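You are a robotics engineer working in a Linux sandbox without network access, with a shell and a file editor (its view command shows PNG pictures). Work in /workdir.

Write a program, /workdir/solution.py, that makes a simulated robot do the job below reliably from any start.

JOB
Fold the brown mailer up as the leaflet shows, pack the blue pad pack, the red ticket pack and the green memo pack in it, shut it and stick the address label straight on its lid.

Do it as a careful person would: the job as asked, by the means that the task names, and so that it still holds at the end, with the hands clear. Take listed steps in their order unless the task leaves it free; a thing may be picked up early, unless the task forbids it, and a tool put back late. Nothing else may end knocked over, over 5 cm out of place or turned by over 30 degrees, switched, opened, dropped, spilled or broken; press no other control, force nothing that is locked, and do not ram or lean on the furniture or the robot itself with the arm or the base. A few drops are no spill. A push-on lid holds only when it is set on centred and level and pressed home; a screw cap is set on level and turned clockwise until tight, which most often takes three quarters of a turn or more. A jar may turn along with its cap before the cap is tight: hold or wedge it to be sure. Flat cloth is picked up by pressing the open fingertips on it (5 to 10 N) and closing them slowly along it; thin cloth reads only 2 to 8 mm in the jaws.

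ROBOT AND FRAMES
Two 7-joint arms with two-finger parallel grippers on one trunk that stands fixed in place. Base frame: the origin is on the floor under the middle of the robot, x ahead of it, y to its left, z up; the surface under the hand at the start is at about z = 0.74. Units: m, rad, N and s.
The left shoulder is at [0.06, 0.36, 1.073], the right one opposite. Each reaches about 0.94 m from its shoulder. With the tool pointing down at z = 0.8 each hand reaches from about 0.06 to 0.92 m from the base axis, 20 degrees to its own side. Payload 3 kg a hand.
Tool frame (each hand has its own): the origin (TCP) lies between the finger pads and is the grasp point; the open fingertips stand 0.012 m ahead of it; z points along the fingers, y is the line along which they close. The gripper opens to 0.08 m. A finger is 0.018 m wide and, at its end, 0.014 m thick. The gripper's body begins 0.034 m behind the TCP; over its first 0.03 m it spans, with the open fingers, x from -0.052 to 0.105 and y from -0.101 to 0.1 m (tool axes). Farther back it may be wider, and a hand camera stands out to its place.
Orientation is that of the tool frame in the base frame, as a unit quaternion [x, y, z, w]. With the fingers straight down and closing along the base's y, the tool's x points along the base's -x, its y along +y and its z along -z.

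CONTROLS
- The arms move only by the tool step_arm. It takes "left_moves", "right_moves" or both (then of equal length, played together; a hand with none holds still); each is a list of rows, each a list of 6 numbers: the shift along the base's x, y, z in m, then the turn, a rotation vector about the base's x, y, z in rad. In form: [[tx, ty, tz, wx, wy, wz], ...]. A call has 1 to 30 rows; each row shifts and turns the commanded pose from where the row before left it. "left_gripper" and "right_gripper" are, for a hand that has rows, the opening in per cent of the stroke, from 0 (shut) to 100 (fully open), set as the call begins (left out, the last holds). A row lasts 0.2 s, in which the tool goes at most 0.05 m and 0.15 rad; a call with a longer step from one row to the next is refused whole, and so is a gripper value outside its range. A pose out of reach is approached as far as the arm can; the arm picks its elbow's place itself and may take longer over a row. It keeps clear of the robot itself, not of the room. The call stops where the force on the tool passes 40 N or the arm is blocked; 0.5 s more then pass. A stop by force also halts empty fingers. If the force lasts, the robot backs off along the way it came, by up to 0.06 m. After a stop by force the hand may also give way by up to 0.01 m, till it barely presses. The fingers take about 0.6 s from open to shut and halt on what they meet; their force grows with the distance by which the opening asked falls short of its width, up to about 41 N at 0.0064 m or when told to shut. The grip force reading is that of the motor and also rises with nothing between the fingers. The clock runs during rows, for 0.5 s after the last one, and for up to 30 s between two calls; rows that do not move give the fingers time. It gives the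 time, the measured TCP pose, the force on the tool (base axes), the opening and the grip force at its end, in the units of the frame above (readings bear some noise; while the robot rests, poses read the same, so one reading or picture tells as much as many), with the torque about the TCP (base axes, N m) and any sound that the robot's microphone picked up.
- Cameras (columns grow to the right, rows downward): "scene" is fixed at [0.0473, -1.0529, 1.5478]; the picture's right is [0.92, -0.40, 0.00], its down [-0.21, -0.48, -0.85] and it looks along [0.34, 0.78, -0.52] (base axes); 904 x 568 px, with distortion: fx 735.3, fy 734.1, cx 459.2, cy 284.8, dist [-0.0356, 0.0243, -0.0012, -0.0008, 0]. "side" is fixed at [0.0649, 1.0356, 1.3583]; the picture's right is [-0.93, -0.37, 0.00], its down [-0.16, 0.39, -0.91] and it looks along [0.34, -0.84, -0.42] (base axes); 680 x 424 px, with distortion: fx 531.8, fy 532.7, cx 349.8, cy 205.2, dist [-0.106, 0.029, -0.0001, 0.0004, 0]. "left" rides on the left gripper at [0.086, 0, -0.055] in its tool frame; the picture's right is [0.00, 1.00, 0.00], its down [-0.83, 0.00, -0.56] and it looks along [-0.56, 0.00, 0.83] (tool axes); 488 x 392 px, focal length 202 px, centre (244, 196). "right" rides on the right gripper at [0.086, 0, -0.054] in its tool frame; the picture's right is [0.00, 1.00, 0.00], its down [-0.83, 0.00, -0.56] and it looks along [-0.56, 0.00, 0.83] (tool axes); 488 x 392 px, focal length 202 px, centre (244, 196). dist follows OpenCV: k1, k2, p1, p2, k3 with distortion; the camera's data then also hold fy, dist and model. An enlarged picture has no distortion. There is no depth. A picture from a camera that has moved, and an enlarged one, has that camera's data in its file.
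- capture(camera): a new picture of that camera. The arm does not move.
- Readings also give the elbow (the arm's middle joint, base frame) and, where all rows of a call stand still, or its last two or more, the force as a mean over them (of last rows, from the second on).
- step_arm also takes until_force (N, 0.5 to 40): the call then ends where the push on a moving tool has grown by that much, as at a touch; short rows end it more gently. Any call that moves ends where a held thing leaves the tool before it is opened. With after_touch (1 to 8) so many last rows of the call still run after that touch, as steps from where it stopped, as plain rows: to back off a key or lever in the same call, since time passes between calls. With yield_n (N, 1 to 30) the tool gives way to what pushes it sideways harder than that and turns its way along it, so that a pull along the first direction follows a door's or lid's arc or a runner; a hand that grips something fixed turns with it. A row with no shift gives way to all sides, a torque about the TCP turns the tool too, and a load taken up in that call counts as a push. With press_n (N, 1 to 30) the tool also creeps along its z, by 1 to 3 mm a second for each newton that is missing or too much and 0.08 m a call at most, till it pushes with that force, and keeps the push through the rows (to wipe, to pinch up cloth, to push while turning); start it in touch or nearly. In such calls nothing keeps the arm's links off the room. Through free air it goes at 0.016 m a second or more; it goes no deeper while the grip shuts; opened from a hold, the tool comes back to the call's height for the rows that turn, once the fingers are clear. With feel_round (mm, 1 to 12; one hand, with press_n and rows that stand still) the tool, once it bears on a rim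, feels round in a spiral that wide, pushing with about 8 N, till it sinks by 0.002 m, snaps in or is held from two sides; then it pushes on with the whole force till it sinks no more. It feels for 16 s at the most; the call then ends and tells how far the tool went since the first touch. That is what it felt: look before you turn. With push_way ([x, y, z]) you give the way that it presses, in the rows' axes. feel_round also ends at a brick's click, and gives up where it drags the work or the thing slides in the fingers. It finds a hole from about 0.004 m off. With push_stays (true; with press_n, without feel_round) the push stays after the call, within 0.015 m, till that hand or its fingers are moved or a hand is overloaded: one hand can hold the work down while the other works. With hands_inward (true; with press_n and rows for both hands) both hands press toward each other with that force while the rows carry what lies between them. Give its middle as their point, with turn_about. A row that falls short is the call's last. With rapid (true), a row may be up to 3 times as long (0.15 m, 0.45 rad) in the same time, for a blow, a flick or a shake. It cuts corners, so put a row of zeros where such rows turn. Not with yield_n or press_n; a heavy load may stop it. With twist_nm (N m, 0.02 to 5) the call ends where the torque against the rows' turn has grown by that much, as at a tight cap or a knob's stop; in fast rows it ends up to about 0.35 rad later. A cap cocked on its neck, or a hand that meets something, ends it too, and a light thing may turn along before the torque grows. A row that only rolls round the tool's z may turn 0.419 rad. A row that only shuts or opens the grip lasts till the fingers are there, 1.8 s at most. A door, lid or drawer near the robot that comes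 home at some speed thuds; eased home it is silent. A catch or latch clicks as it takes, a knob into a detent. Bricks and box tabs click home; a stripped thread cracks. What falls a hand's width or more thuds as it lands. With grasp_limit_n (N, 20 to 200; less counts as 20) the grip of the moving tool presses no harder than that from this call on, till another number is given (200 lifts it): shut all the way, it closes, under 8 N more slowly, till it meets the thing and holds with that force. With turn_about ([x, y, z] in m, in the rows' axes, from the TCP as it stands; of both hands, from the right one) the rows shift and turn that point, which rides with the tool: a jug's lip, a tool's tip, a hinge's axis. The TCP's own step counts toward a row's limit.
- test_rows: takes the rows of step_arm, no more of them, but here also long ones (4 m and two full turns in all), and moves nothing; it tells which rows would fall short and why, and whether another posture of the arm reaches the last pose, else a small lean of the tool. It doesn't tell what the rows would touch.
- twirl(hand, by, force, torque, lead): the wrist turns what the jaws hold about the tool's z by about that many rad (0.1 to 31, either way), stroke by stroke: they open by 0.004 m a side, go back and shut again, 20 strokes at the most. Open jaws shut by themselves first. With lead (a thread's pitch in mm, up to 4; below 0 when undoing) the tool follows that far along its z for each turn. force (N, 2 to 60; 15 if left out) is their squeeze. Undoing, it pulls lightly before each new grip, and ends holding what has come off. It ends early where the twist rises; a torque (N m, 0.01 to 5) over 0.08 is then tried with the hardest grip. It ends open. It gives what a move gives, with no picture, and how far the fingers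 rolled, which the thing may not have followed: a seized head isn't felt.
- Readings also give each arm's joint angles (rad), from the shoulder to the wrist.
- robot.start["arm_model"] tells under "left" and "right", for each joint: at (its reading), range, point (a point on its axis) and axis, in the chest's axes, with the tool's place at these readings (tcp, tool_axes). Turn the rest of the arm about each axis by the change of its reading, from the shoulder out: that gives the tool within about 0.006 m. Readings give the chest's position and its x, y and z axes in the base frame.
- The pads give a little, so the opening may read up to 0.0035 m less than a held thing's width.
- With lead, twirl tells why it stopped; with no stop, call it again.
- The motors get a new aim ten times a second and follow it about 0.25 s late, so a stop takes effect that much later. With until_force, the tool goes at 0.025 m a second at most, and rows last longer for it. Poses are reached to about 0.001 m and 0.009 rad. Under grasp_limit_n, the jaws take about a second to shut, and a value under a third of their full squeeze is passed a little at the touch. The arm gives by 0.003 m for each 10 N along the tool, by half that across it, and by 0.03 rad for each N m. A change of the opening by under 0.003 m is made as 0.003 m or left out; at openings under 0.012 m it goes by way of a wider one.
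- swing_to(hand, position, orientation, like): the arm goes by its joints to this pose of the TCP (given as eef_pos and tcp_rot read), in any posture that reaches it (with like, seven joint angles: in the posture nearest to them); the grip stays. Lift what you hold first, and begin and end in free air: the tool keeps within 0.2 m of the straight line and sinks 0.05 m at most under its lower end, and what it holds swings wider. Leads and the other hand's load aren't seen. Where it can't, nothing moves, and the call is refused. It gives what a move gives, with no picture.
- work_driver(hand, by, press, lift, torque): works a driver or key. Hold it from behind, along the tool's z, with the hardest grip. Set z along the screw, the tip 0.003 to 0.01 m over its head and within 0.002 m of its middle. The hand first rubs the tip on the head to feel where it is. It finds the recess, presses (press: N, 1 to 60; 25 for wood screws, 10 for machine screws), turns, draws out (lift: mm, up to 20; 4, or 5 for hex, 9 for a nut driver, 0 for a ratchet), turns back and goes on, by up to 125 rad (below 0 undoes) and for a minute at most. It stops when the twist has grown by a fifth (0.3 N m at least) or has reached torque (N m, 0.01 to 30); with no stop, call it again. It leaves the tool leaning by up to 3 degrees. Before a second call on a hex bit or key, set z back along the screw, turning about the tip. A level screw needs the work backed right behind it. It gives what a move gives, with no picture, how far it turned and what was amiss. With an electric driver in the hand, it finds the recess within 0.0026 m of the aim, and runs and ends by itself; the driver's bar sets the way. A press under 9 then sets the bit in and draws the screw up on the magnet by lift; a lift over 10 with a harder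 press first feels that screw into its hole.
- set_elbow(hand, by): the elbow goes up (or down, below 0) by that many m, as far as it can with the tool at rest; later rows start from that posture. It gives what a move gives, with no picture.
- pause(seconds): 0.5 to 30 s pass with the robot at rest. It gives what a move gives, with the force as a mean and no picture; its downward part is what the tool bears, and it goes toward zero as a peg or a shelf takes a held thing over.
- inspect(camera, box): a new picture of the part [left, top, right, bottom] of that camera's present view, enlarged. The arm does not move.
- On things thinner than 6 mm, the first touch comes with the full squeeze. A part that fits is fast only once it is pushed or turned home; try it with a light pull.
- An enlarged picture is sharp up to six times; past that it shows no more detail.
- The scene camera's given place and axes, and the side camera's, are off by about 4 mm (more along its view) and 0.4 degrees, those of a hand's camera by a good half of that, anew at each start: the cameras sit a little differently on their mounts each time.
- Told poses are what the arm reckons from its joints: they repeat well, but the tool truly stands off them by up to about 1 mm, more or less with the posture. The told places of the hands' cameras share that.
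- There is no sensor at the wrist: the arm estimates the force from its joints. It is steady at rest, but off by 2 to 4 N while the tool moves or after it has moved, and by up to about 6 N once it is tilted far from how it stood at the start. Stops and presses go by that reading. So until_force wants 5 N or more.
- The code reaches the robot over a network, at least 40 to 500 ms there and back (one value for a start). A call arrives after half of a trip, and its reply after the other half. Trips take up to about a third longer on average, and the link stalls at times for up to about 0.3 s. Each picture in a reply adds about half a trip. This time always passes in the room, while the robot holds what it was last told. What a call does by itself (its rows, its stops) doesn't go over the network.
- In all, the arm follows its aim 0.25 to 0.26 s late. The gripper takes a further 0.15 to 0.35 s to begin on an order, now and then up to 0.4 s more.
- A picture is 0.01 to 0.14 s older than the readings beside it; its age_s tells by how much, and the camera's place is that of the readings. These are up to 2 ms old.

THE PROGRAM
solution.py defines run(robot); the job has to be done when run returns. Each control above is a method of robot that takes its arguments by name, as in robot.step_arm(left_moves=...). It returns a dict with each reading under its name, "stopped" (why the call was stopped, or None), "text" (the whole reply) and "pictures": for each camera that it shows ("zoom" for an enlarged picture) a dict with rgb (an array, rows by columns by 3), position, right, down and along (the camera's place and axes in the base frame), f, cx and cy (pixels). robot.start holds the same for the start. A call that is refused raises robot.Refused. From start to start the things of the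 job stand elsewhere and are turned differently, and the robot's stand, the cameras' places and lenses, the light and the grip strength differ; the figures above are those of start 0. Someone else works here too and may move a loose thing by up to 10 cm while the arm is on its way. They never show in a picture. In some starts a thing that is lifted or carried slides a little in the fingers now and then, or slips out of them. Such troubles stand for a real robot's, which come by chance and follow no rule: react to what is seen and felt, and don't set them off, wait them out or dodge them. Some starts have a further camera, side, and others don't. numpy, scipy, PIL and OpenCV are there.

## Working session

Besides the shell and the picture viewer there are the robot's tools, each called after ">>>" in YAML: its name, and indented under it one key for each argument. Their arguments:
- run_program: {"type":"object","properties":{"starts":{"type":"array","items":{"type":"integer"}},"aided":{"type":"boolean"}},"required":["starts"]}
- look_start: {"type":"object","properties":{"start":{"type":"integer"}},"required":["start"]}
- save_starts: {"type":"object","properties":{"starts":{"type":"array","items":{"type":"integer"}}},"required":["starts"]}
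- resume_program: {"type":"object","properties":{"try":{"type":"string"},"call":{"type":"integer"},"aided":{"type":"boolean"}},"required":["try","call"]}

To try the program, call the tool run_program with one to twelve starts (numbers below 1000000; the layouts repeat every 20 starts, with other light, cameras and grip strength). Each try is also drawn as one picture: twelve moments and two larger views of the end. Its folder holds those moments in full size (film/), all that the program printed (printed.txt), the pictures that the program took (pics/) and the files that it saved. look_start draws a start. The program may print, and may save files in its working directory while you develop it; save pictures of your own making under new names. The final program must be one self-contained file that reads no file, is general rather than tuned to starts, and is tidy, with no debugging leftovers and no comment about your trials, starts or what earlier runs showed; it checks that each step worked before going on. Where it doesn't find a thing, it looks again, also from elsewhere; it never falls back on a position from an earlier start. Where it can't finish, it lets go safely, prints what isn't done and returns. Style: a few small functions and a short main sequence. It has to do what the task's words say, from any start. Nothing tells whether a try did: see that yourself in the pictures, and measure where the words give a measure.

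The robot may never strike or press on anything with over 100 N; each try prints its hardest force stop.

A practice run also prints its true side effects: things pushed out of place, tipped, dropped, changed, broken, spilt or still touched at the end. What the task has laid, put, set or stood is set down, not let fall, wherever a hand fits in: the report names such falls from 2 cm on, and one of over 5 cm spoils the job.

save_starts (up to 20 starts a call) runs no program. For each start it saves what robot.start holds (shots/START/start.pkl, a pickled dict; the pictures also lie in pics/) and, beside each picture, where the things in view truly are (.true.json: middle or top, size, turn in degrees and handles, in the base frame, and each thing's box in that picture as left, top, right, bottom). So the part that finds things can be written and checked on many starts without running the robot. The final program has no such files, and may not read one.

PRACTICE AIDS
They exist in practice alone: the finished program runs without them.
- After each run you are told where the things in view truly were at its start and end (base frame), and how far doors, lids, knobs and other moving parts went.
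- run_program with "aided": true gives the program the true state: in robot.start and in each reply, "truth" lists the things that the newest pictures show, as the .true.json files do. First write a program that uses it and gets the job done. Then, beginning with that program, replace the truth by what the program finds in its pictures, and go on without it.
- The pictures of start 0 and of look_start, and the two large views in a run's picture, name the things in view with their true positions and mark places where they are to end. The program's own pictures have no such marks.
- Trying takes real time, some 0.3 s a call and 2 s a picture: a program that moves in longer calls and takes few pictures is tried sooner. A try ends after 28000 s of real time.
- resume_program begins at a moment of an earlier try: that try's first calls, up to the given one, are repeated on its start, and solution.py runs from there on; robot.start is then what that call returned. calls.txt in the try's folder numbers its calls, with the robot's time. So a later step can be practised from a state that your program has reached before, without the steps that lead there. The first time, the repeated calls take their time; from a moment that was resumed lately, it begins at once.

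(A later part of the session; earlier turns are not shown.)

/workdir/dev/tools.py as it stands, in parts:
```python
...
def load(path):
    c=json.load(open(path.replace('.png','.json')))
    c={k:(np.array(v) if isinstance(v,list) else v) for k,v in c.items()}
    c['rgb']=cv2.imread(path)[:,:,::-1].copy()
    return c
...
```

View /workdir/pics/a.png

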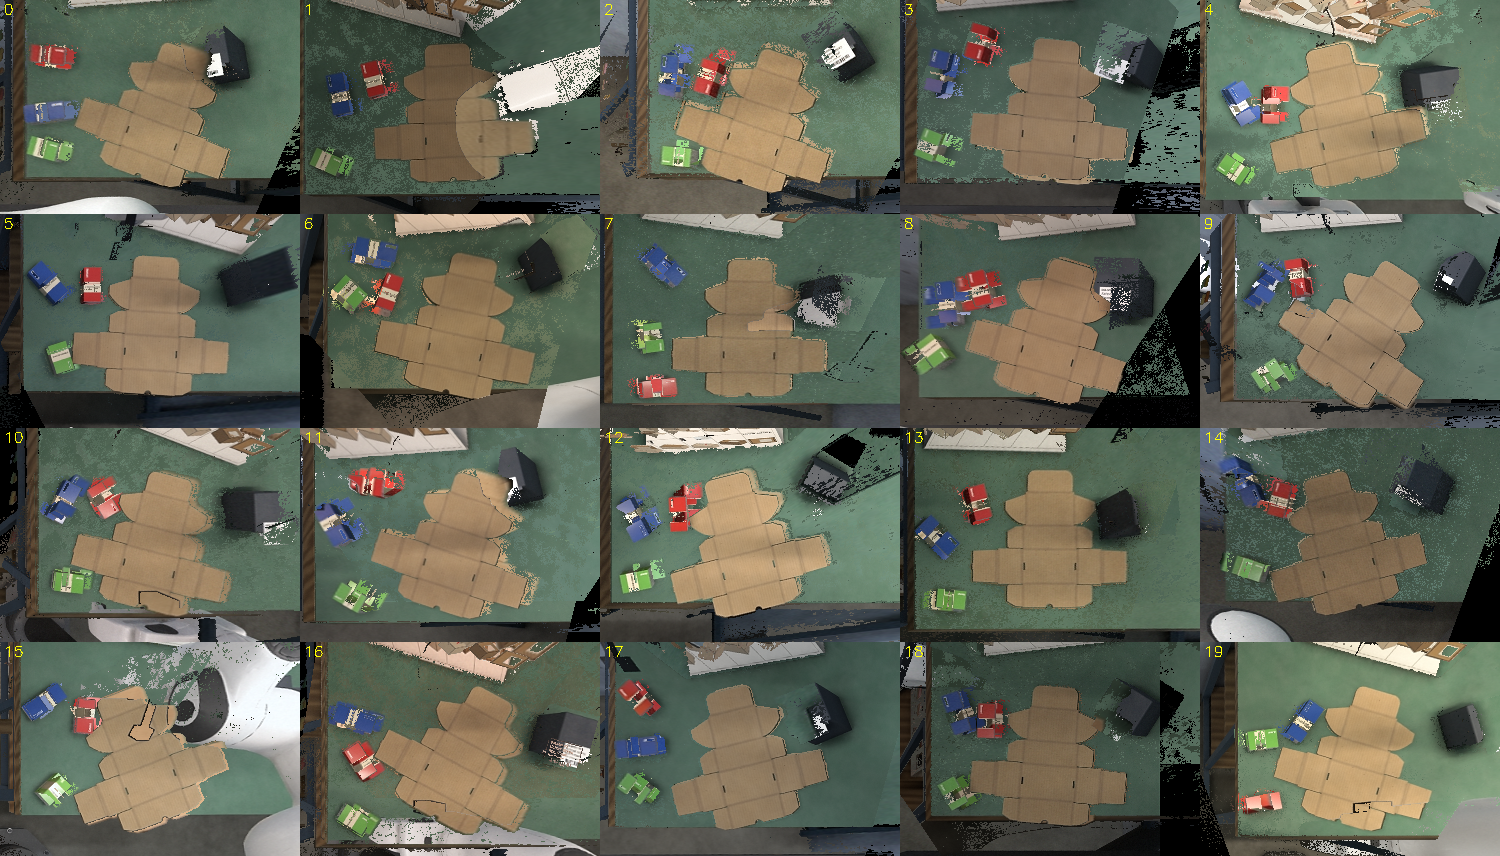

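```bash
cd /workdir && ls -la . dev && cat dev/lib.py
```

```text
.:
total 56
drwxr-xr-x  7 agent agent  4096 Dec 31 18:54 .
drwxr-xr-x 22 root  root   4096 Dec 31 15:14 ..
drwxr-xr-x  2 agent agent  4096 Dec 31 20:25 dev
-rw-r--r--  1 agent agent    58 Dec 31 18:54 mk.sh
drwxr-xr-x  2 agent agent  4096 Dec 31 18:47 pics
drwxr-xr-x 34 agent agent  4096 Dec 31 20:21 runs
drwxr-xr-x 22 agent agent  4096 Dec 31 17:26 shots
-rw-r--r--  1 agent agent 15366 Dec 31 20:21 solution.py
drwxr-xr-x  3 agent agent  4096 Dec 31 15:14 start0

dev:
total 88
drwxr-xr-x 2 agent agent  4096 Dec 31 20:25 .
drwxr-xr-x 7 agent agent  4096 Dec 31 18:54 ..
-rw-r--r-- 1 agent agent  2210 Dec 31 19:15 arms.py
-rw-r--r-- 1 agent agent   273 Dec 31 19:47 e1.py
-rw-r--r-- 1 agent agent   327 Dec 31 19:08 e2.py
-rw-r--r-- 1 agent agent   700 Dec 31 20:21 e3.py
-rw-r--r-- 1 agent agent  2050 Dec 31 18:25 e_roll1.py
-rw-r--r-- 1 agent agent  1743 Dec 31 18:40 e_roll2.py
-rw-r--r-- 1 agent agent  4674 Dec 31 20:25 kin.py
-rw-r--r-- 1 agent agent   921 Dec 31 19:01 layouts.py
-rw-r--r-- 1 agent agent  6398 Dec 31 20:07 lib.py
-rw-r--r-- 1 agent agent  1334 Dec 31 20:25 scan.py
-rw-r--r-- 1 agent agent 12782 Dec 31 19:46 sim.py
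-rw-r--r-- 1 agent agent  8268 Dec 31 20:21 steps.py
-rw-r--r-- 1 agent agent  1022 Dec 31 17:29 tools.py
import numpy as np, json, pickle
from scipy.spatial.transform import Rotation as Rot, Slerp
np.set_printoptions(precision=1,suppress=True,linewidth=200)
TABLE=0.74
def unit(v):
    v=np.array(v,float); return v/np.linalg.norm(v)
def rad(d): return np.radians(d)
BODY=np.array([(x,y,z) for x,y,z in [(sx*a,sy*b,c) for sx in(-1,1) for sy in(-1,1) for a,b,c in((14,96,-34),(20,102,-42),(30,104,-105))]]
  +[(-52,y,z) for y in(-25,25) for z in(-44,-84)]+[(x,y,z) for y in(-15,15) for x,z in((90,-47),(106,-66))])/1000
def lowest(p,M): return (p+M.apply(BODY))[:,2].min()-TABLE
class Dev:
    def __init__(s,robot):
        s.r=robot; s.sim=type(robot).__name__=='Sim'; s.view={}; s.free=False; s.strict=not s.sim; s.cams={}; s.last=robot.start; s.T={}; s.cmd={}
        s.take(robot.start)
        if 'left_eef_pos' not in robot.start or robot.start['time_s']>0:
            s.take(robot.pause(seconds=0.5)); s.take(robot.capture(camera='scene'))
        for h in ('left','right'): s.sync(h)
    def sync(s,h): s.cmd[h]=(np.array(s.last[h+'_eef_pos']),Rot.from_quat(s.last[h+'_tcp_rot']))
    def take(s,r):
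        if 'left_eef_pos' in r: s.last=r
        s.cams.update(r.get('pictures') or {})
        s.fresh={t['name']:t for t in r.get('truth') or []}
        s.T.update(s.fresh)
        return r
    def frame(s,o=None,yaw=None):
        if o is None:
            m=s.T['brown mailer']; o=m['centre']; yaw=m['yaw']
        s.o=np.array([o[0],o[1],TABLE]); s.R=Rot.from_rotvec([0,0,rad(yaw+90)])
        s.yaw=yaw
    def pose(s,p,z=(0,0,-1),x=(-1,0,0),at=(0,0,12)):
        z=unit(z); x=np.array(x,float); x=unit(x-z*(x@z))
        M=s.R*Rot.from_matrix(np.c_[x,np.cross(z,x),z])
        return s.o+s.R.apply(np.array(p)/1000)-M.apply(np.array(at)/1000),M
    def tip(s,h,at=(0,0,12)):
        M=Rot.from_quat(s.last[h+'_tcp_rot'])
        return s.R.inv().apply(np.array(s.last[h+'_eef_pos'])+M.apply(np.array(at)/1000)-s.o)*1000
    def force(s,h): return s.R.inv().apply(s.last[h+'_force'])
    def move(s,left=None,right=None,step=30,turn=0.12,lg=None,rg=None,wait=0,tag='',**kw):
        ways={h:(w if isinstance(w,list) else [w]) for h,w in (('left',left),('right',right)) if w is not None}
        n=max(len(w) for w in ways.values())
        rows={h:[] for h in ways}
        for i in range(n):
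            d={}
            for h,w in ways.items():
                p,M=w[min(i,len(w)-1)]; p0,M0=s.cmd[h]
                assert lowest(p,M)>0.004 or s.free,('body low',h,tag,lowest(p,M))
                d[h]=np.r_[p-p0,(M*M0.inv()).as_rotvec()]; s.cmd[h]=(p,M)
            k=int(max(max(np.linalg.norm(x[:3])*1000/step,np.linalg.norm(x[3:])/turn) for x in d.values()))+1
            for h in ways: rows[h]+=[list(d[h]/k)]*k
        for h in ways: rows[h]+=[[0]*6]*wait
        N=len(next(iter(rows.values())))
        for i in range(0,N,30):
            a={h+'_moves':rows[h][i:i+30] for h in ways}
            if lg is not None and i==0: a['left_gripper']=lg
            if rg is not None and i==0: a['right_gripper']=rg
            r=s.take(s.r.step_arm(**a,**kw))
            if 'out of reach' in r['text']:
                print('  SHORT',tag,[l for l in r['text'].split('\n') if 'out of reach' in l])
                if s.strict: raise RuntimeError('short')
                for h in ways: s.sync(h)
                break
            if r['stopped']:
                'as much as was asked' in r['stopped'] or print('  STOPPED',r['stopped'][:120])
                goal={h:s.cmd[h] for h in ways}
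                for h in ways: s.sync(h)
                if 'left the tool' in r['stopped']: return s.move(**goal,step=step,turn=turn,wait=wait,tag=tag,**kw)
                if s.strict and 'as much as' not in r['stopped']: s.show('stop'); raise RuntimeError('stop')
                break
        if tag: s.show(tag,ways)
        return r
    def show(s,tag,hands=('left','right')):
        out=f"[{s.last['time_s']:.1f}] {tag}:"
        for h in hands:
            e=s.R.inv().apply(np.array(s.last[h+'_eef_pos'])-s.cmd[h][0])*1000
            a=np.degrees((Rot.from_quat(s.last[h+'_tcp_rot'])*s.cmd[h][1].inv()).magnitude())
            out+=f" {h[0].upper()} tip{s.tip(h)} err{e} {a:.1f}d F{s.force(h)} w{s.last[h+'_gripper_width']*1000:.1f}"
        print(out)
        for l in s.last['text'].split('\n'):
            if not l.startswith(('time_s','left_','right_','chest','left joints','right joints','stops so far','stopped in','left hand out','right hand out')): print('     ',l)
    def angles(s,cams=('scene',),tag='',only=''):
        F={}
        for c in cams:
            if c=='side' and not s.sim and 'side' not in s.cams: continue
            s.take(s.r.capture(camera=c)); F.update(s.fresh)
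        m=F.get('brown mailer')
        o=''
        if m:
            q=s.R.inv().apply(np.array(m['centre'])-s.o)*1000
            o=f"@{q[0]:.0f},{q[1]:.0f},{q[2]:.0f},{m['yaw']-s.yaw:.0f}d t{m['tilt']}"
        sh=lambda n:n[13:].replace('left ','l').replace('right ','r').replace(' wall','').replace('wall ','').replace('lid wing','wing').replace(' flap','').replace('front ear','fe').replace('back ear','be')
        A=' '.join(f"{sh(n)}={t['now']:.0f}" for n,t in sorted(F.items()) if 'now' in t and abs(t['now'])>2.5 and (not only or sh(n) in only.split()))
        print(f' {tag}',o,A,'|',s.r.contacts() if s.sim else '')
        if s.sim and s.view: s.r.snap(tag,**s.view)
    def zoom(s,cam,p,half=90):
        if s.sim: return
        c=s.cams.get(cam) or s.r.capture(camera=cam)['pictures'][cam]
        q=s.o+s.R.apply(np.array(p)/1000)-c['position']
        u=c['cx']+c['f']*(q@c['right'])/(q@c['along']);v=c['cy']+c['f']*(q@c['down'])/(q@c['along'])
        H,W=c['rgb'].shape[:2]
        s.take(s.r.inspect(camera=cam,box=[int(max(0,u-half)),int(max(0,v-half*.63)),int(min(W,u+half)),int(min(H,v+half*.63))]))
    def unpin(s,h,up=40):
        p,M=s.cmd[h]; s.move(**{h:(p+(0,0,up/1000),M)},step=10,wait=1); s.sync(h)
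    def pin(s,h,p,z,x,n=25):
        p=np.array(p,float)
        s.move(**{h:s.pose(p+(0,0,60),z,x)})
        s.move(**{h:s.pose(p+(0,0,14),z,x)},step=15)
        s.move(**{h:s.pose(p,z,x)},until_force=6,step=2)
        s.move(**{h:s.cmd[h]},wait=8,press_n=n,push_way=[0,0,-1],push_stays=True)
def e(a): return np.array([np.cos(rad(a)),np.sin(rad(a))])
def pt(a,b,s,off=1.5): return np.array([83.2,1.5])+71.1*e(a)+6.7*e((a+b)/2)+s*e(b)+off*e(b-90)
```

```bash
cd /workdir && cat dev/steps.py && cat dev/e2.py dev/e3.py
```

```text
U,V,H=np.eye(3)
SIDE={'left':1,'right':-1}
OTHER={'left':'right','right':'left'}
def lean(out,deg):
    "finger direction whose top leans along out"
    return -H*np.cos(rad(deg))-out*np.sin(rad(deg))
def go(d,h,w,g=None,**kw):
    if g is not None: kw[h[0]+'g']=g/.8
    return d.move(**{h:w},**kw)
def travel(d,h,pose,g=None,height=200):
    "up, over, down"
    p,M=d.cmd[h]; q,N=pose; z=max(TABLE+height/1000,p[2],q[2])
    go(d,h,[(np.r_[p[:2],z],M),(np.r_[q[:2],z],N),pose],g,step=45,turn=.14)
def park(d,h,g=None):
    s=SIDE[h]; travel(d,h,d.pose((0,s*270,230),x=-U+s*V),g)
    if not d.sim and (abs(d.last[h+'_elbow'][1]-s*.38)>.04 or abs(d.last[h+'_joint angles'][0])>.7):
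        p,M=d.cmd[h]; was=d.last[h+'_elbow']
        d.take(d.r.swing_to(hand=h,position=list(p),orientation=list(M.as_quat()),like=[0,-.3,0,2.5,0,1,-s*.5])); d.sync(h)
        print('  reset',h,np.array(was)*1000,np.array(d.last[h+'_elbow'])*1000)
def pin(d,h,p,out,tilt,x,n=28,g=72):
    p=np.array(p,float); z=lean(out,tilt); at=(9*np.sign(out@x),0,12)
    travel(d,h,d.pose(p+30*H,z,x,at),g)
    go(d,h,d.pose(p+9*H,z,x,at),step=10)
    go(d,h,d.pose(p-3*H,z,x,at),until_force=6,step=2)
    go(d,h,d.cmd[h],wait=8,press_n=n,push_way=[0,0,-1],push_stays=True)
def turned(vec,axis,deg): return Rot.from_rotvec(axis*rad(deg)).apply(vec)
def relocate(d,tag=''):
    d.angles(tag=tag,cams=('scene',)); d.frame()
def drag(d,h,du):
    z=lean(U,0); at=(0,0,12)
    travel(d,h,d.pose((10,0,25),z,-U),72)
    go(d,h,d.pose((10,0,9),z,-U),step=10)
    go(d,h,d.pose((10,0,-3),z,-U),until_force=6,step=2)
    p,M=d.cmd[h]
    go(d,h,(p+d.R.apply(U*du/1000),M),step=4,press_n=8,push_way=[0,0,-1],wait=1)
    d.unpin(h); relocate(d,'dragged')
def front_wall(d,h):
    v=SIDE[h]*35
    def F(b,r,tilt,z=12):
        c=np.array([51.6,1.5])+r*e(b)+1.5*e(b-90)
        return d.pose((-c[0],v,c[1]),lean(-U,tilt),-U,(-9,0,z))
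    d.free=True
    travel(d,h,F(20,90,14,2),0)
    go(d,h,[F(0,84,14,2),F(0,76,14,2)],step=10)
    go(d,h,[F(0,69,14,2)]+[F(b,69,14+b/4,2) for b in range(4,40,5)],step=4); d.angles(tag='front 39')
    d.free=False
    go(d,h,[F(b,68,24,2) for b in range(45,76,6)],step=8); d.angles(tag='front 75')
    for bs in ((85,95,105),(115,125,135),(143,)):
        go(d,h,[F(b,58,20) for b in bs],step=6,wait=1,tag='' if d.sim or bs[0]<140 else 'x'); d.angles(tag=f'front {bs[-1]}')
    go(d,h,d.cmd[h],wait=50)
    go(d,h,[F(b,60,20) for b in (130,110,90,70)]+[F(55,70,20),F(65,130,10)],step=20)
def grip_pose(d,h,W,up=0,back=0,pitch=0,tip=0,far=230):
    s=SIDE[h]; T=lambda x:turned(x,V,W-90+pitch); K=lambda x:turned(x,U,-s*tip)
    return d.pose(np.array([51.6,s*far,up])+turned(-103.2*U,V,pitch)+K(s*(43-far)*V+1.5*H+T((52+back)*H)),K(T(lean(s*V,36))),K(T(s*V)))
def hold(d,h,W0,W=90):
    travel(d,h,grip_pose(d,h,W0,back=50),44)
    go(d,h,grip_pose(d,h,W0),step=15)
    go(d,h,d.cmd[h],0,wait=4)
    go(d,h,[grip_pose(d,h,w) for w in np.linspace(W0,W,4)],step=8,wait=1)
def let_go(d,h):
    go(d,h,d.cmd[h],50,wait=4)
    go(d,h,grip_pose(d,h,85,back=60),step=20)
def front_ear(d,h):
    s=SIDE[h]
    def F(g,z=38,r=36):
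        c=np.array([-51.6,s*80,z])
        along=s*V*np.cos(rad(g))+U*np.sin(rad(g)); back=-U*np.cos(rad(g))+s*V*np.sin(rad(g))
        reach=1.5+9*abs(back[0])+6.75*abs(back[1])
        return d.pose(c+along*r+back*reach,-H,-U,(0,-s*42.75,12))
    travel(d,h,F(-15),72)
    for gs in ((0,15,30,45,60),(75,90,105,120),(135,145,152)):
        go(d,h,[F(g) for g in gs],step=8,wait=1); d.angles(tag=f'fe {gs[-1]}')
    go(d,h,d.cmd[h],wait=25)
    go(d,h,[F(g) for g in (130,110,90,70)]+[F(70,100)],step=20); d.angles(tag='fe off')
def touch(d,p,n,z,x,yc=0,half=13.5):
    "pose with the fingertip's end resting on the plane through p with outward normal n"
    x=unit(x-z*(x@z)); y=np.cross(z,x)
    return d.pose(p+n*(9*abs(x@n)+half*abs(y@n)),z,x,(0,yc,12))
def roll(d,h,far=230):
    s=SIDE[h]; o=OTHER[h]; out=s*V
    def P(a,t,i,r,up=0):
        c=np.array([83.2,1.5+up])+71.1*e(a)+6.7*e(a+t)+r*e(a+t+i)+1.5*e(a+t+i-90); return c[0]*out+c[1]*H
    def N(b): n=e(b-90); return n[0]*out+n[1]*H
    def F(p,tilt,z): return d.pose(p+25*U,lean(out,tilt),out,(-9,0,z))
    def T(a,t,i,r,al,yaw=90,w=0,u=0):
        z=lean(out,al); x=turned(unit(out-z*(z@out)),z,-s*yaw)
        return touch(d,P(a,t,i,r)+u*U,N(a+t+i),z,x,*((-s*(w/2+6.75),6.75) if w else ()))
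    travel(d,h,F(P(0,0,0,90,28),20,-6),0)
    go(d,o,grip_pose(d,o,90,tip=np.degrees(28/(230+far)),far=far),step=6,wait=2); d.angles(tag='raised')
    go(d,h,F(P(0,0,0,68,28),20,-6),step=8)
    d.move(**{o:grip_pose(d,o,90),h:F(P(7,7,6,67),24,-6)},step=4,wait=1); d.angles(tag='lowered')
    go(d,h,[F(P(a,7,6,67),30,-6) for a in range(12,37,6)]+[F(P(a,7,6,67),30+(a-36)*.3,0) for a in range(42,61,6)],step=10); d.angles(tag='side 46')
    go(d,h,[T(70,7,6,54,28,0,u=20)]+[T(76,7,6,52,25,y) for y in (20,40,60,75,90)],step=10,wait=1); d.angles(tag='yawed')
    go(d,h,T(76,7,6,52,25,w=64),step=30)
    go(d,h,d.cmd[h],64,wait=4)
    go(d,h,[T(a,t,9,50,25,w=64) for a,t in ((84,8),(90,12),(90,30),(90,45),(90,58))],step=8,wait=1); d.angles(tag='top 58')
    go(d,h,[T(90,t,10,46,20,w=64,u=7) for t in (70,82,92)],step=8,wait=1); d.angles(tag='top 92')
    for t,i,al in ((105,12,12),(108,25,5),(108,38,-3)):
        c=P(90,t,i,40); w=(85-c@out)/np.cos(rad(al))
        go(d,h,d.pose(c+7*U,lean(out,al),-U,(0,-s*w/2,12)),step=6,wait=1)
        go(d,h,d.cmd[h],w,wait=3); d.angles(tag=f'roll {t},{i} w{w:.0f}')
    def S(al,w,hc): return d.pose(7*U+85*out+hc*H,lean(out,al),-U,(0,s*w/2,-6 if al<0 else 12))
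    go(d,h,S(-13,34,50),step=6,wait=1); d.angles(tag='leaned')
    for w in (28,22,19):
        go(d,h,S(-13,w,50),w if w>19 else 0,step=2,wait=3); d.angles(tag=f'w{w}')
    go(d,h,S(0,10,30),step=6,wait=2,tag='' if d.sim else 'x'); d.angles(tag='upright')
    p,M=d.cmd[h]
    go(d,h,(p-(0,0,.02),M),until_force=25,step=2,tag='down'); d.angles(tag='down')
    go(d,h,d.cmd[h],40,wait=5)
    go(d,h,d.pose((0,s*80,130))); d.angles(tag='up')
def start_back(d,h):
    "h holds the front wall; the other hand pins the back wall"
    o=OTHER[h]; s=SIDE[h]
    pin(d,o,(100,-s*28,0),U,36,-U,20)
    go(d,h,[grip_pose(d,h,90-b*.62,pitch=b) for b in range(8,65,8)],step=15,wait=3,tag='' if d.sim else 'x'); d.angles(tag='base up')
    go(d,h,[grip_pose(d,h,90-b*.62,pitch=b) for b in range(56,19,-9)],step=15); d.angles(tag='base 20')
    p,M=d.cmd[o]; go(d,o,(p+d.R.apply((0,-s*.06,.2)),M),step=20); d.sync(o)
    go(d,h,[grip_pose(d,h,90-b*.62,pitch=b) for b in (10,0)],step=15,wait=1); d.angles(tag='base down')
def back_wall(d,h):
    s=SIDE[h]; out=s*V; o=OTHER[h]
    def F(b,v=67.5,r=190):
        c=np.array([51.6,1.5])+r*e(b)+17*e(b-90)
        return d.pose((c[0],s*v,c[1]),lean(out,55),-out,(0,0,-3))
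    travel(d,h,F(20,100),0,height=150)
    go(d,h,[F(20),F(32),F(38)],step=15); d.angles(tag='under')
    let_go(d,o); d.angles(tag='let go')
    pin(d,o,(0,-s*180,0),-out,24,-out,g=50); d.angles(tag='pinned')
    for bs in ((44,52,60),(70,80,90,100),(110,120,130),(136,142)):
        go(d,h,[F(b) for b in bs],step=20,wait=1); d.angles(tag=f'back {bs[-1]}')
    go(d,h,d.cmd[h],wait=50)
    go(d,h,[F(b) for b in (130,115,100,85,70)]+[F(68,190)],step=30); d.angles(tag='back off')
def back_ear(d,h):
    s=SIDE[h]
    def F(g,tilt,z=42,du=0,dv=0,r=38):
        c=np.array([51.6+du,s*(80+dv),z])
        along=s*V*np.cos(rad(g))-U*np.sin(rad(g)); back=U*np.cos(rad(g))+s*V*np.sin(rad(g))
        fore=9/np.cos(rad(tilt))+max(0,60-z)*np.tan(rad(tilt))*(g<90)
        reach=1.5+fore*abs(back[0])+6.75*abs(back[1])
        x=turned(-U,V,-tilt)
        return d.pose(c+along*r+back*reach,turned(lean(-U,tilt),x,s*SL*np.clip(1.5-g/60,.3,1)),x,(0,-s*42.75,12))
    travel(d,h,F(0,T0,70,-25,20),72)
    go(d,h,[F(0,T0,49,-10,20),F(0,T0,49,13,20),F(0,T0,49,13)],step=10); d.angles(tag='behind')
    for gs in (((0,T0,48,0),(15,T0,47),(30,38,45)),((45,36,44),(60,33),(75,28),(90,25,40,2)),((105,25,38,4),(120,25,38,7),(135,28,38,10),(145,30,38,13),(153,30,38,16))):
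        go(d,h,[F(*g) for g in gs],step=8,wait=1); d.angles(tag=f'be {gs[-1][0]}')
    go(d,h,d.cmd[h],wait=25)
    go(d,h,[F(g,25,40,5) for g in (130,110,90,75)]+[F(75,20,100,-20)],step=20); d.angles(tag='be off')
SL=20;T0=40
def run(robot):
    d=Dev(robot); d.frame()
    park(d,'right')
    drag(d,'left',-35)
    pin(d,'left',(45,15,0),U,36,-U)
    front_wall(d,'right')
    park(d,'right'); d.unpin('left'); relocate(d,'front')
    hold(d,'left',76); d.angles(tag='held')
    front_ear(d,'right')
    roll(d,'right')
    d.zoom('scene',(0,-70,40))
SIM=dict(angles={'front wall':80,'back wall':79},edge=-100)
def run(robot):
    d=Dev(robot); d.frame()
    park(d,'left'); park(d,'right')
    hold(d,'right',78); d.angles(tag='held')
    back_ear(d,'left'); front_ear(d,'left'); park(d,'left')
    let_go(d,'right'); park(d,'right'); relocate(d,'left ears')
    hold(d,'left',78); d.angles(tag='held')
    back_ear(d,'right'); front_ear(d,'right'); park(d,'right')
    roll(d,'right'); park(d,'right')
    let_go(d,'left'); park(d,'left'); relocate(d,'right side')
    hold(d,'right',82); d.angles(tag='held')
    roll(d,'left',far=85); park(d,'left')
    let_go(d,'right'); park(d,'right'); relocate(d,'left side')
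    d.zoom('scene',(0,0,80),130)
```

View /workdir/start0/pics/000_scene.png

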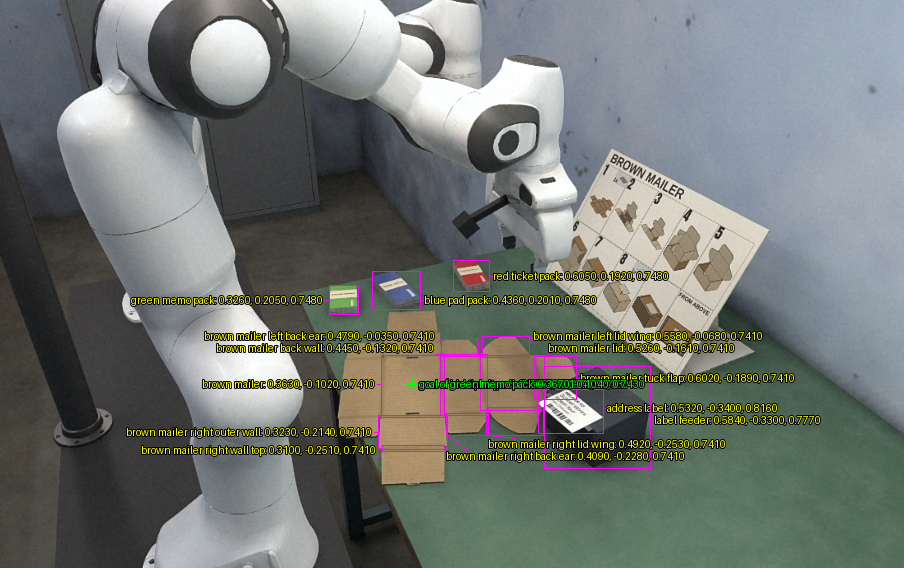

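```bash
cd /workdir && ls pics runs/033_start18 runs/033_start18/* | head -80 && cat shots/0/pics/000_scene.true.json | head -c 6000
```

```text
runs/033_start18/calls.txt
runs/033_start18/film.png
runs/033_start18/printed.txt
runs/033_start18/solution.py

pics:
a.png
sim.png

runs/033_start18:
calls.txt
film
film.png
pics
printed.txt
solution.py

runs/033_start18/film:
00_63s.png
01_68s.png
02_82s.png
03_87s.png
04_100s.png
05_108s.png
06_123s.png
07_130s.png
08_146s.png
09_154s.png
10_164s.png
11_168s.png

runs/033_start18/pics:
098_scene.json
098_scene.png
100_scene.json
100_scene.png
{"time_s": 0.0, "things": [{"name": "brown mailer", "centre": [0.363, -0.102, 0.741], "size": [0.166, 0.103, 0.003], "yaw": -110.0, "tilt": 0, "foot_top_z": [0.74, 0.743], "box": [381, 355, 444, 417]}, {"name": "blue pad pack", "centre": [0.436, 0.201, 0.748], "size": [0.12, 0.052, 0.016], "yaw": 97.0, "tilt": 0, "foot_top_z": [0.74, 0.756], "box": [372, 271, 420, 309]}, {"name": "brown mailer inside", "top": [0.367, -0.104, 0.743], "size": [0.122, 0.076], "yaw": -110.0}, {"name": "red ticket pack", "centre": [0.605, 0.192, 0.748], "size": [0.1, 0.05, 0.016], "yaw": 84.0, "tilt": 0, "foot_top_z": [0.74, 0.756], "box": [453, 260, 489, 291]}, {"name": "green memo pack", "centre": [0.326, 0.205, 0.748], "size": [0.085, 0.055, 0.016], "yaw": 75.0, "tilt": 0, "foot_top_z": [0.74, 0.756], "box": [329, 285, 358, 314]}, {"name": "address label", "centre": [0.532, -0.34, 0.816], "size": [0.08, 0.06, 0.0], "yaw": -80.0, "tilt": 0, "foot_top_z": [0.815, 0.816], "box": [538, 389, 603, 433]}, {"name": "label feeder", "centre": [0.584, -0.33, 0.777], "size": [0.12, 0.118, 0.075], "yaw": -80.0, "tilt": 0, "foot_top_z": [0.74, 0.815], "box": [544, 366, 650, 468]}, {"name": "brown mailer right lid wing",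 "centre": [0.492, -0.253, 0.741], "handles": [[0.491, -0.282, 0.741]], "moves": "turns", "axis": [-0.94, 0.34, 0.0], "pivot": [0.5, -0.228, 0.741], "now": 0.0, "shut_open": [90.0, 0.0], "box": [488, 407, 543, 435]}, {"name": "brown mailer lid", "centre": [0.526, -0.161, 0.741], "moves": "turns", "axis": [-0.34, -0.94, 0.0], "pivot": [0.479, -0.144, 0.741], "now": -0.0, "shut_open": [90.0, 0.0], "box": [480, 355, 544, 410]}, {"name": "brown mailer right back ear", "centre": [0.409, -0.228, 0.741], "handles": [[0.4, -0.242, 0.741]], "moves": "turns", "axis": [-0.94, 0.34, 0.0], "pivot": [0.419, -0.207, 0.741], "now": 0.0, "shut_open": [90.0, 0.0], "box": [446, 413, 486, 435]}, {"name": "brown mailer tuck flap", "centre": [0.602, -0.189, 0.741], "handles": [[0.625, -0.197, 0.741]], "moves": "turns", "axis": [-0.34, -0.94, 0.0], "pivot": [0.572, -0.178, 0.741], "now": -0.0, "shut_open": [90.0, 0.0], "box": [534, 356, 576, 399]}, {"name": "brown mailer back wall", "centre": [0.445, -0.132, 0.741], "moves": "turns", "axis": [-0.34, -0.94, 0.0], "pivot": [0.412, -0.12, 0.741], "now": -0.0, "shut_open": [90.0, 0.0], "box": [440, 354, 487, 415]}, {"name": "brown mailer left lid wing", "centre": [0.558, -0.068, 0.741], "handles": [[0.576, -0.045, 0.741]], "moves": "turns", "axis": [0.94, -0.34, 0.0], "pivot": [0.549, -0.093, 0.741], "now": 0.0, "shut_open": [90.0, 0.0], "box": [482, 336, 529, 357]}, {"name": "brown mailer right outer wall", "centre": [0.323, -0.214, 0.741], "moves": "turns", "axis": [-0.94, 0.34, 0.0], "pivot": [0.335, -0.181, 0.741], "now": -0.0, "shut_open": [90.0, 0.0], "box": [378, 415, 447, 449]}, {"name": "brown mailer left back ear", "centre": [0.479, -0.035, 0.741], "handles": [[0.481, -0.018, 0.741]], "moves": "turns", "axis": [0.94, -0.34, 0.0], "pivot":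 [0.473, -0.057, 0.741], "now": 0.0, "shut_open": [90.0, 0.0], "box": [441, 339, 478, 356]}, {"name": "brown mailer right wall top", "centre": [0.31, -0.251, 0.741], "moves": "turns", "axis": [-0.94, 0.34, 0.0], "pivot": [0.311, -0.247, 0.741], "now": -0.0, "shut_open": [90.0, 0.0], "box": [382, 445, 444, 451]}]}
```

```bash
cd /workdir && nproc && free -g | head -2 && cat dev/layouts.py dev/tools.py && python dev/layouts.py && python - <<'E'
import sys; sys.path.insert(0,'dev')
import pickle
s=pickle.load(open('shots/0/start.pkl','rb')); print(s['arm_model']['left']); print(s['arm_model']['right']['point'])
E
```

```text
2
               total        used        free      shared  buff/cache   available
Mem:               3           0           3           0           0           3
import json,glob,pickle,sys,numpy as np,cv2
sys.path.insert(0,'dev'); from tools import *
def truth(k):
    t={}
    for f in glob.glob(f'shots/{k}/pics/*.true.json'): t.update({x['name']:x for x in json.load(open(f))['things']})
    return t
if __name__=='__main__':
    tiles=[]
    for k in range(20):
        t=truth(k); m=t['brown mailer']; o=np.array(m['centre'][:2])
        acc=None
        for cam in ('scene','side','left','right'):
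            c=load(f'shots/{k}/pics/000_{cam}.png'); im,ok=ortho(c,o,0,(-.22,.42),(-.45,.45),.74,.003)
            hsv=cv2.cvtColor(im,cv2.COLOR_RGB2HSV); good=ok&(hsv[...,1]>50)
            if acc is None: acc=im*ok[...,None]; have=good
            else: put=good&~have; acc[put]=im[put]; have|=good
        cv2.putText(acc,str(k),(3,14),0,.5,(255,255,0),1); tiles.append(acc[:,:,::-1])
    cv2.imwrite('pics/a.png',np.vstack([np.hstack(tiles[i:i+5]) for i in range(0,20,5)]))
import cv2, json, numpy as np
def load(path):
    c=json.load(open(path.replace('.png','.json')))
    c={k:(np.array(v) if isinstance(v,list) else v) for k,v in c.items()}
    c['rgb']=cv2.imread(path)[:,:,::-1].copy()
    return c
def project(c,P):
    d=np.asarray(P,float)-c['position']
    z=d@c['along']; x=d@c['right']/z; y=d@c['down']/z
    if 'dist' in c:
        k1,k2,p1,p2,k3=c['dist']; r2=x*x+y*y; g=1+k1*r2+k2*r2*r2+k3*r2**3
        x,y=x*g+2*p1*x*y+p2*(r2+2*x*x), y*g+p1*(r2+2*y*y)+2*p2*x*y
    return np.stack([c['cx']+c['f']*x,c['cy']+c.get('fy',c['f'])*y],-1)
def ortho(c,o,ang,ur,vr,z,res):
    u=np.arange(ur[1],ur[0],-res); v=np.arange(vr[1],vr[0],-res)
    U,V=np.meshgrid(u,v,indexing='ij')
    P=np.stack([o[0]+U*np.cos(ang)-V*np.sin(ang),o[1]+U*np.sin(ang)+V*np.cos(ang),U*0+z],-1)
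    p=(project(c,P)-0.5).astype(np.float32)
    im=cv2.remap(c['rgb'],p[...,0],p[...,1],cv2.INTER_CUBIC)
    h,w=c['rgb'].shape[:2]
    ok=(p[...,0]>=0)&(p[...,0]<=w-1)&(p[...,1]>=0)&(p[...,1]<=h-1)
    return im,ok
{'at': [0.15481, 0.03805, 0.10123, 2.13244, -0.00471, 0.97162, 0.25918], 'range': [[-2.86234, 2.86234], [-1.72788, 1.72788], [-2.86234, 2.86234], [0.10472, 3.03687], [-2.86234, 2.86234], [-0.57596, 3.12414], [-3.64774, 2.07694]], 'point': [[0.06, 0.36, 0.0], [0.06, 0.36, 0.0], [0.0719, 0.3581, 0.3158], [0.1516, 0.3373, 0.3126], [0.5032, 0.2447, 0.1641], [0.5032, 0.2447, 0.1641], [0.5883, 0.2222, 0.0571]], 'axis': [[0.0, 0.0, -1.0], [0.1541, 0.9881, 0.0], [-0.0376, 0.0059, -0.9993], [0.2531, 0.9674, -0.0038], [-0.7982, 0.2111, 0.5642], [0.2557, 0.9668, 0.0], [0.0003, -0.0001, 1.0]], 'slides': [False, False, False, False, False, False, False], 'tcp': [0.5883, 0.2222, -0.0429], 'tool_axes': [[-1.0, -0.0005, 0.0003], [-0.0005, 1.0, 0.0001], [-0.0003, 0.0001, -1.0]]}
[[0.06, -0.36, 0.0], [0.06, -0.36, 0.0], [0.0024, -0.3727, 0.3104], [0.0796, -0.348, 0.3258], [0.4209, -0.2428, 0.1624], [0.4209, -0.2428, 0.1624], [0.5051, -0.2174, 0.0554]]
```

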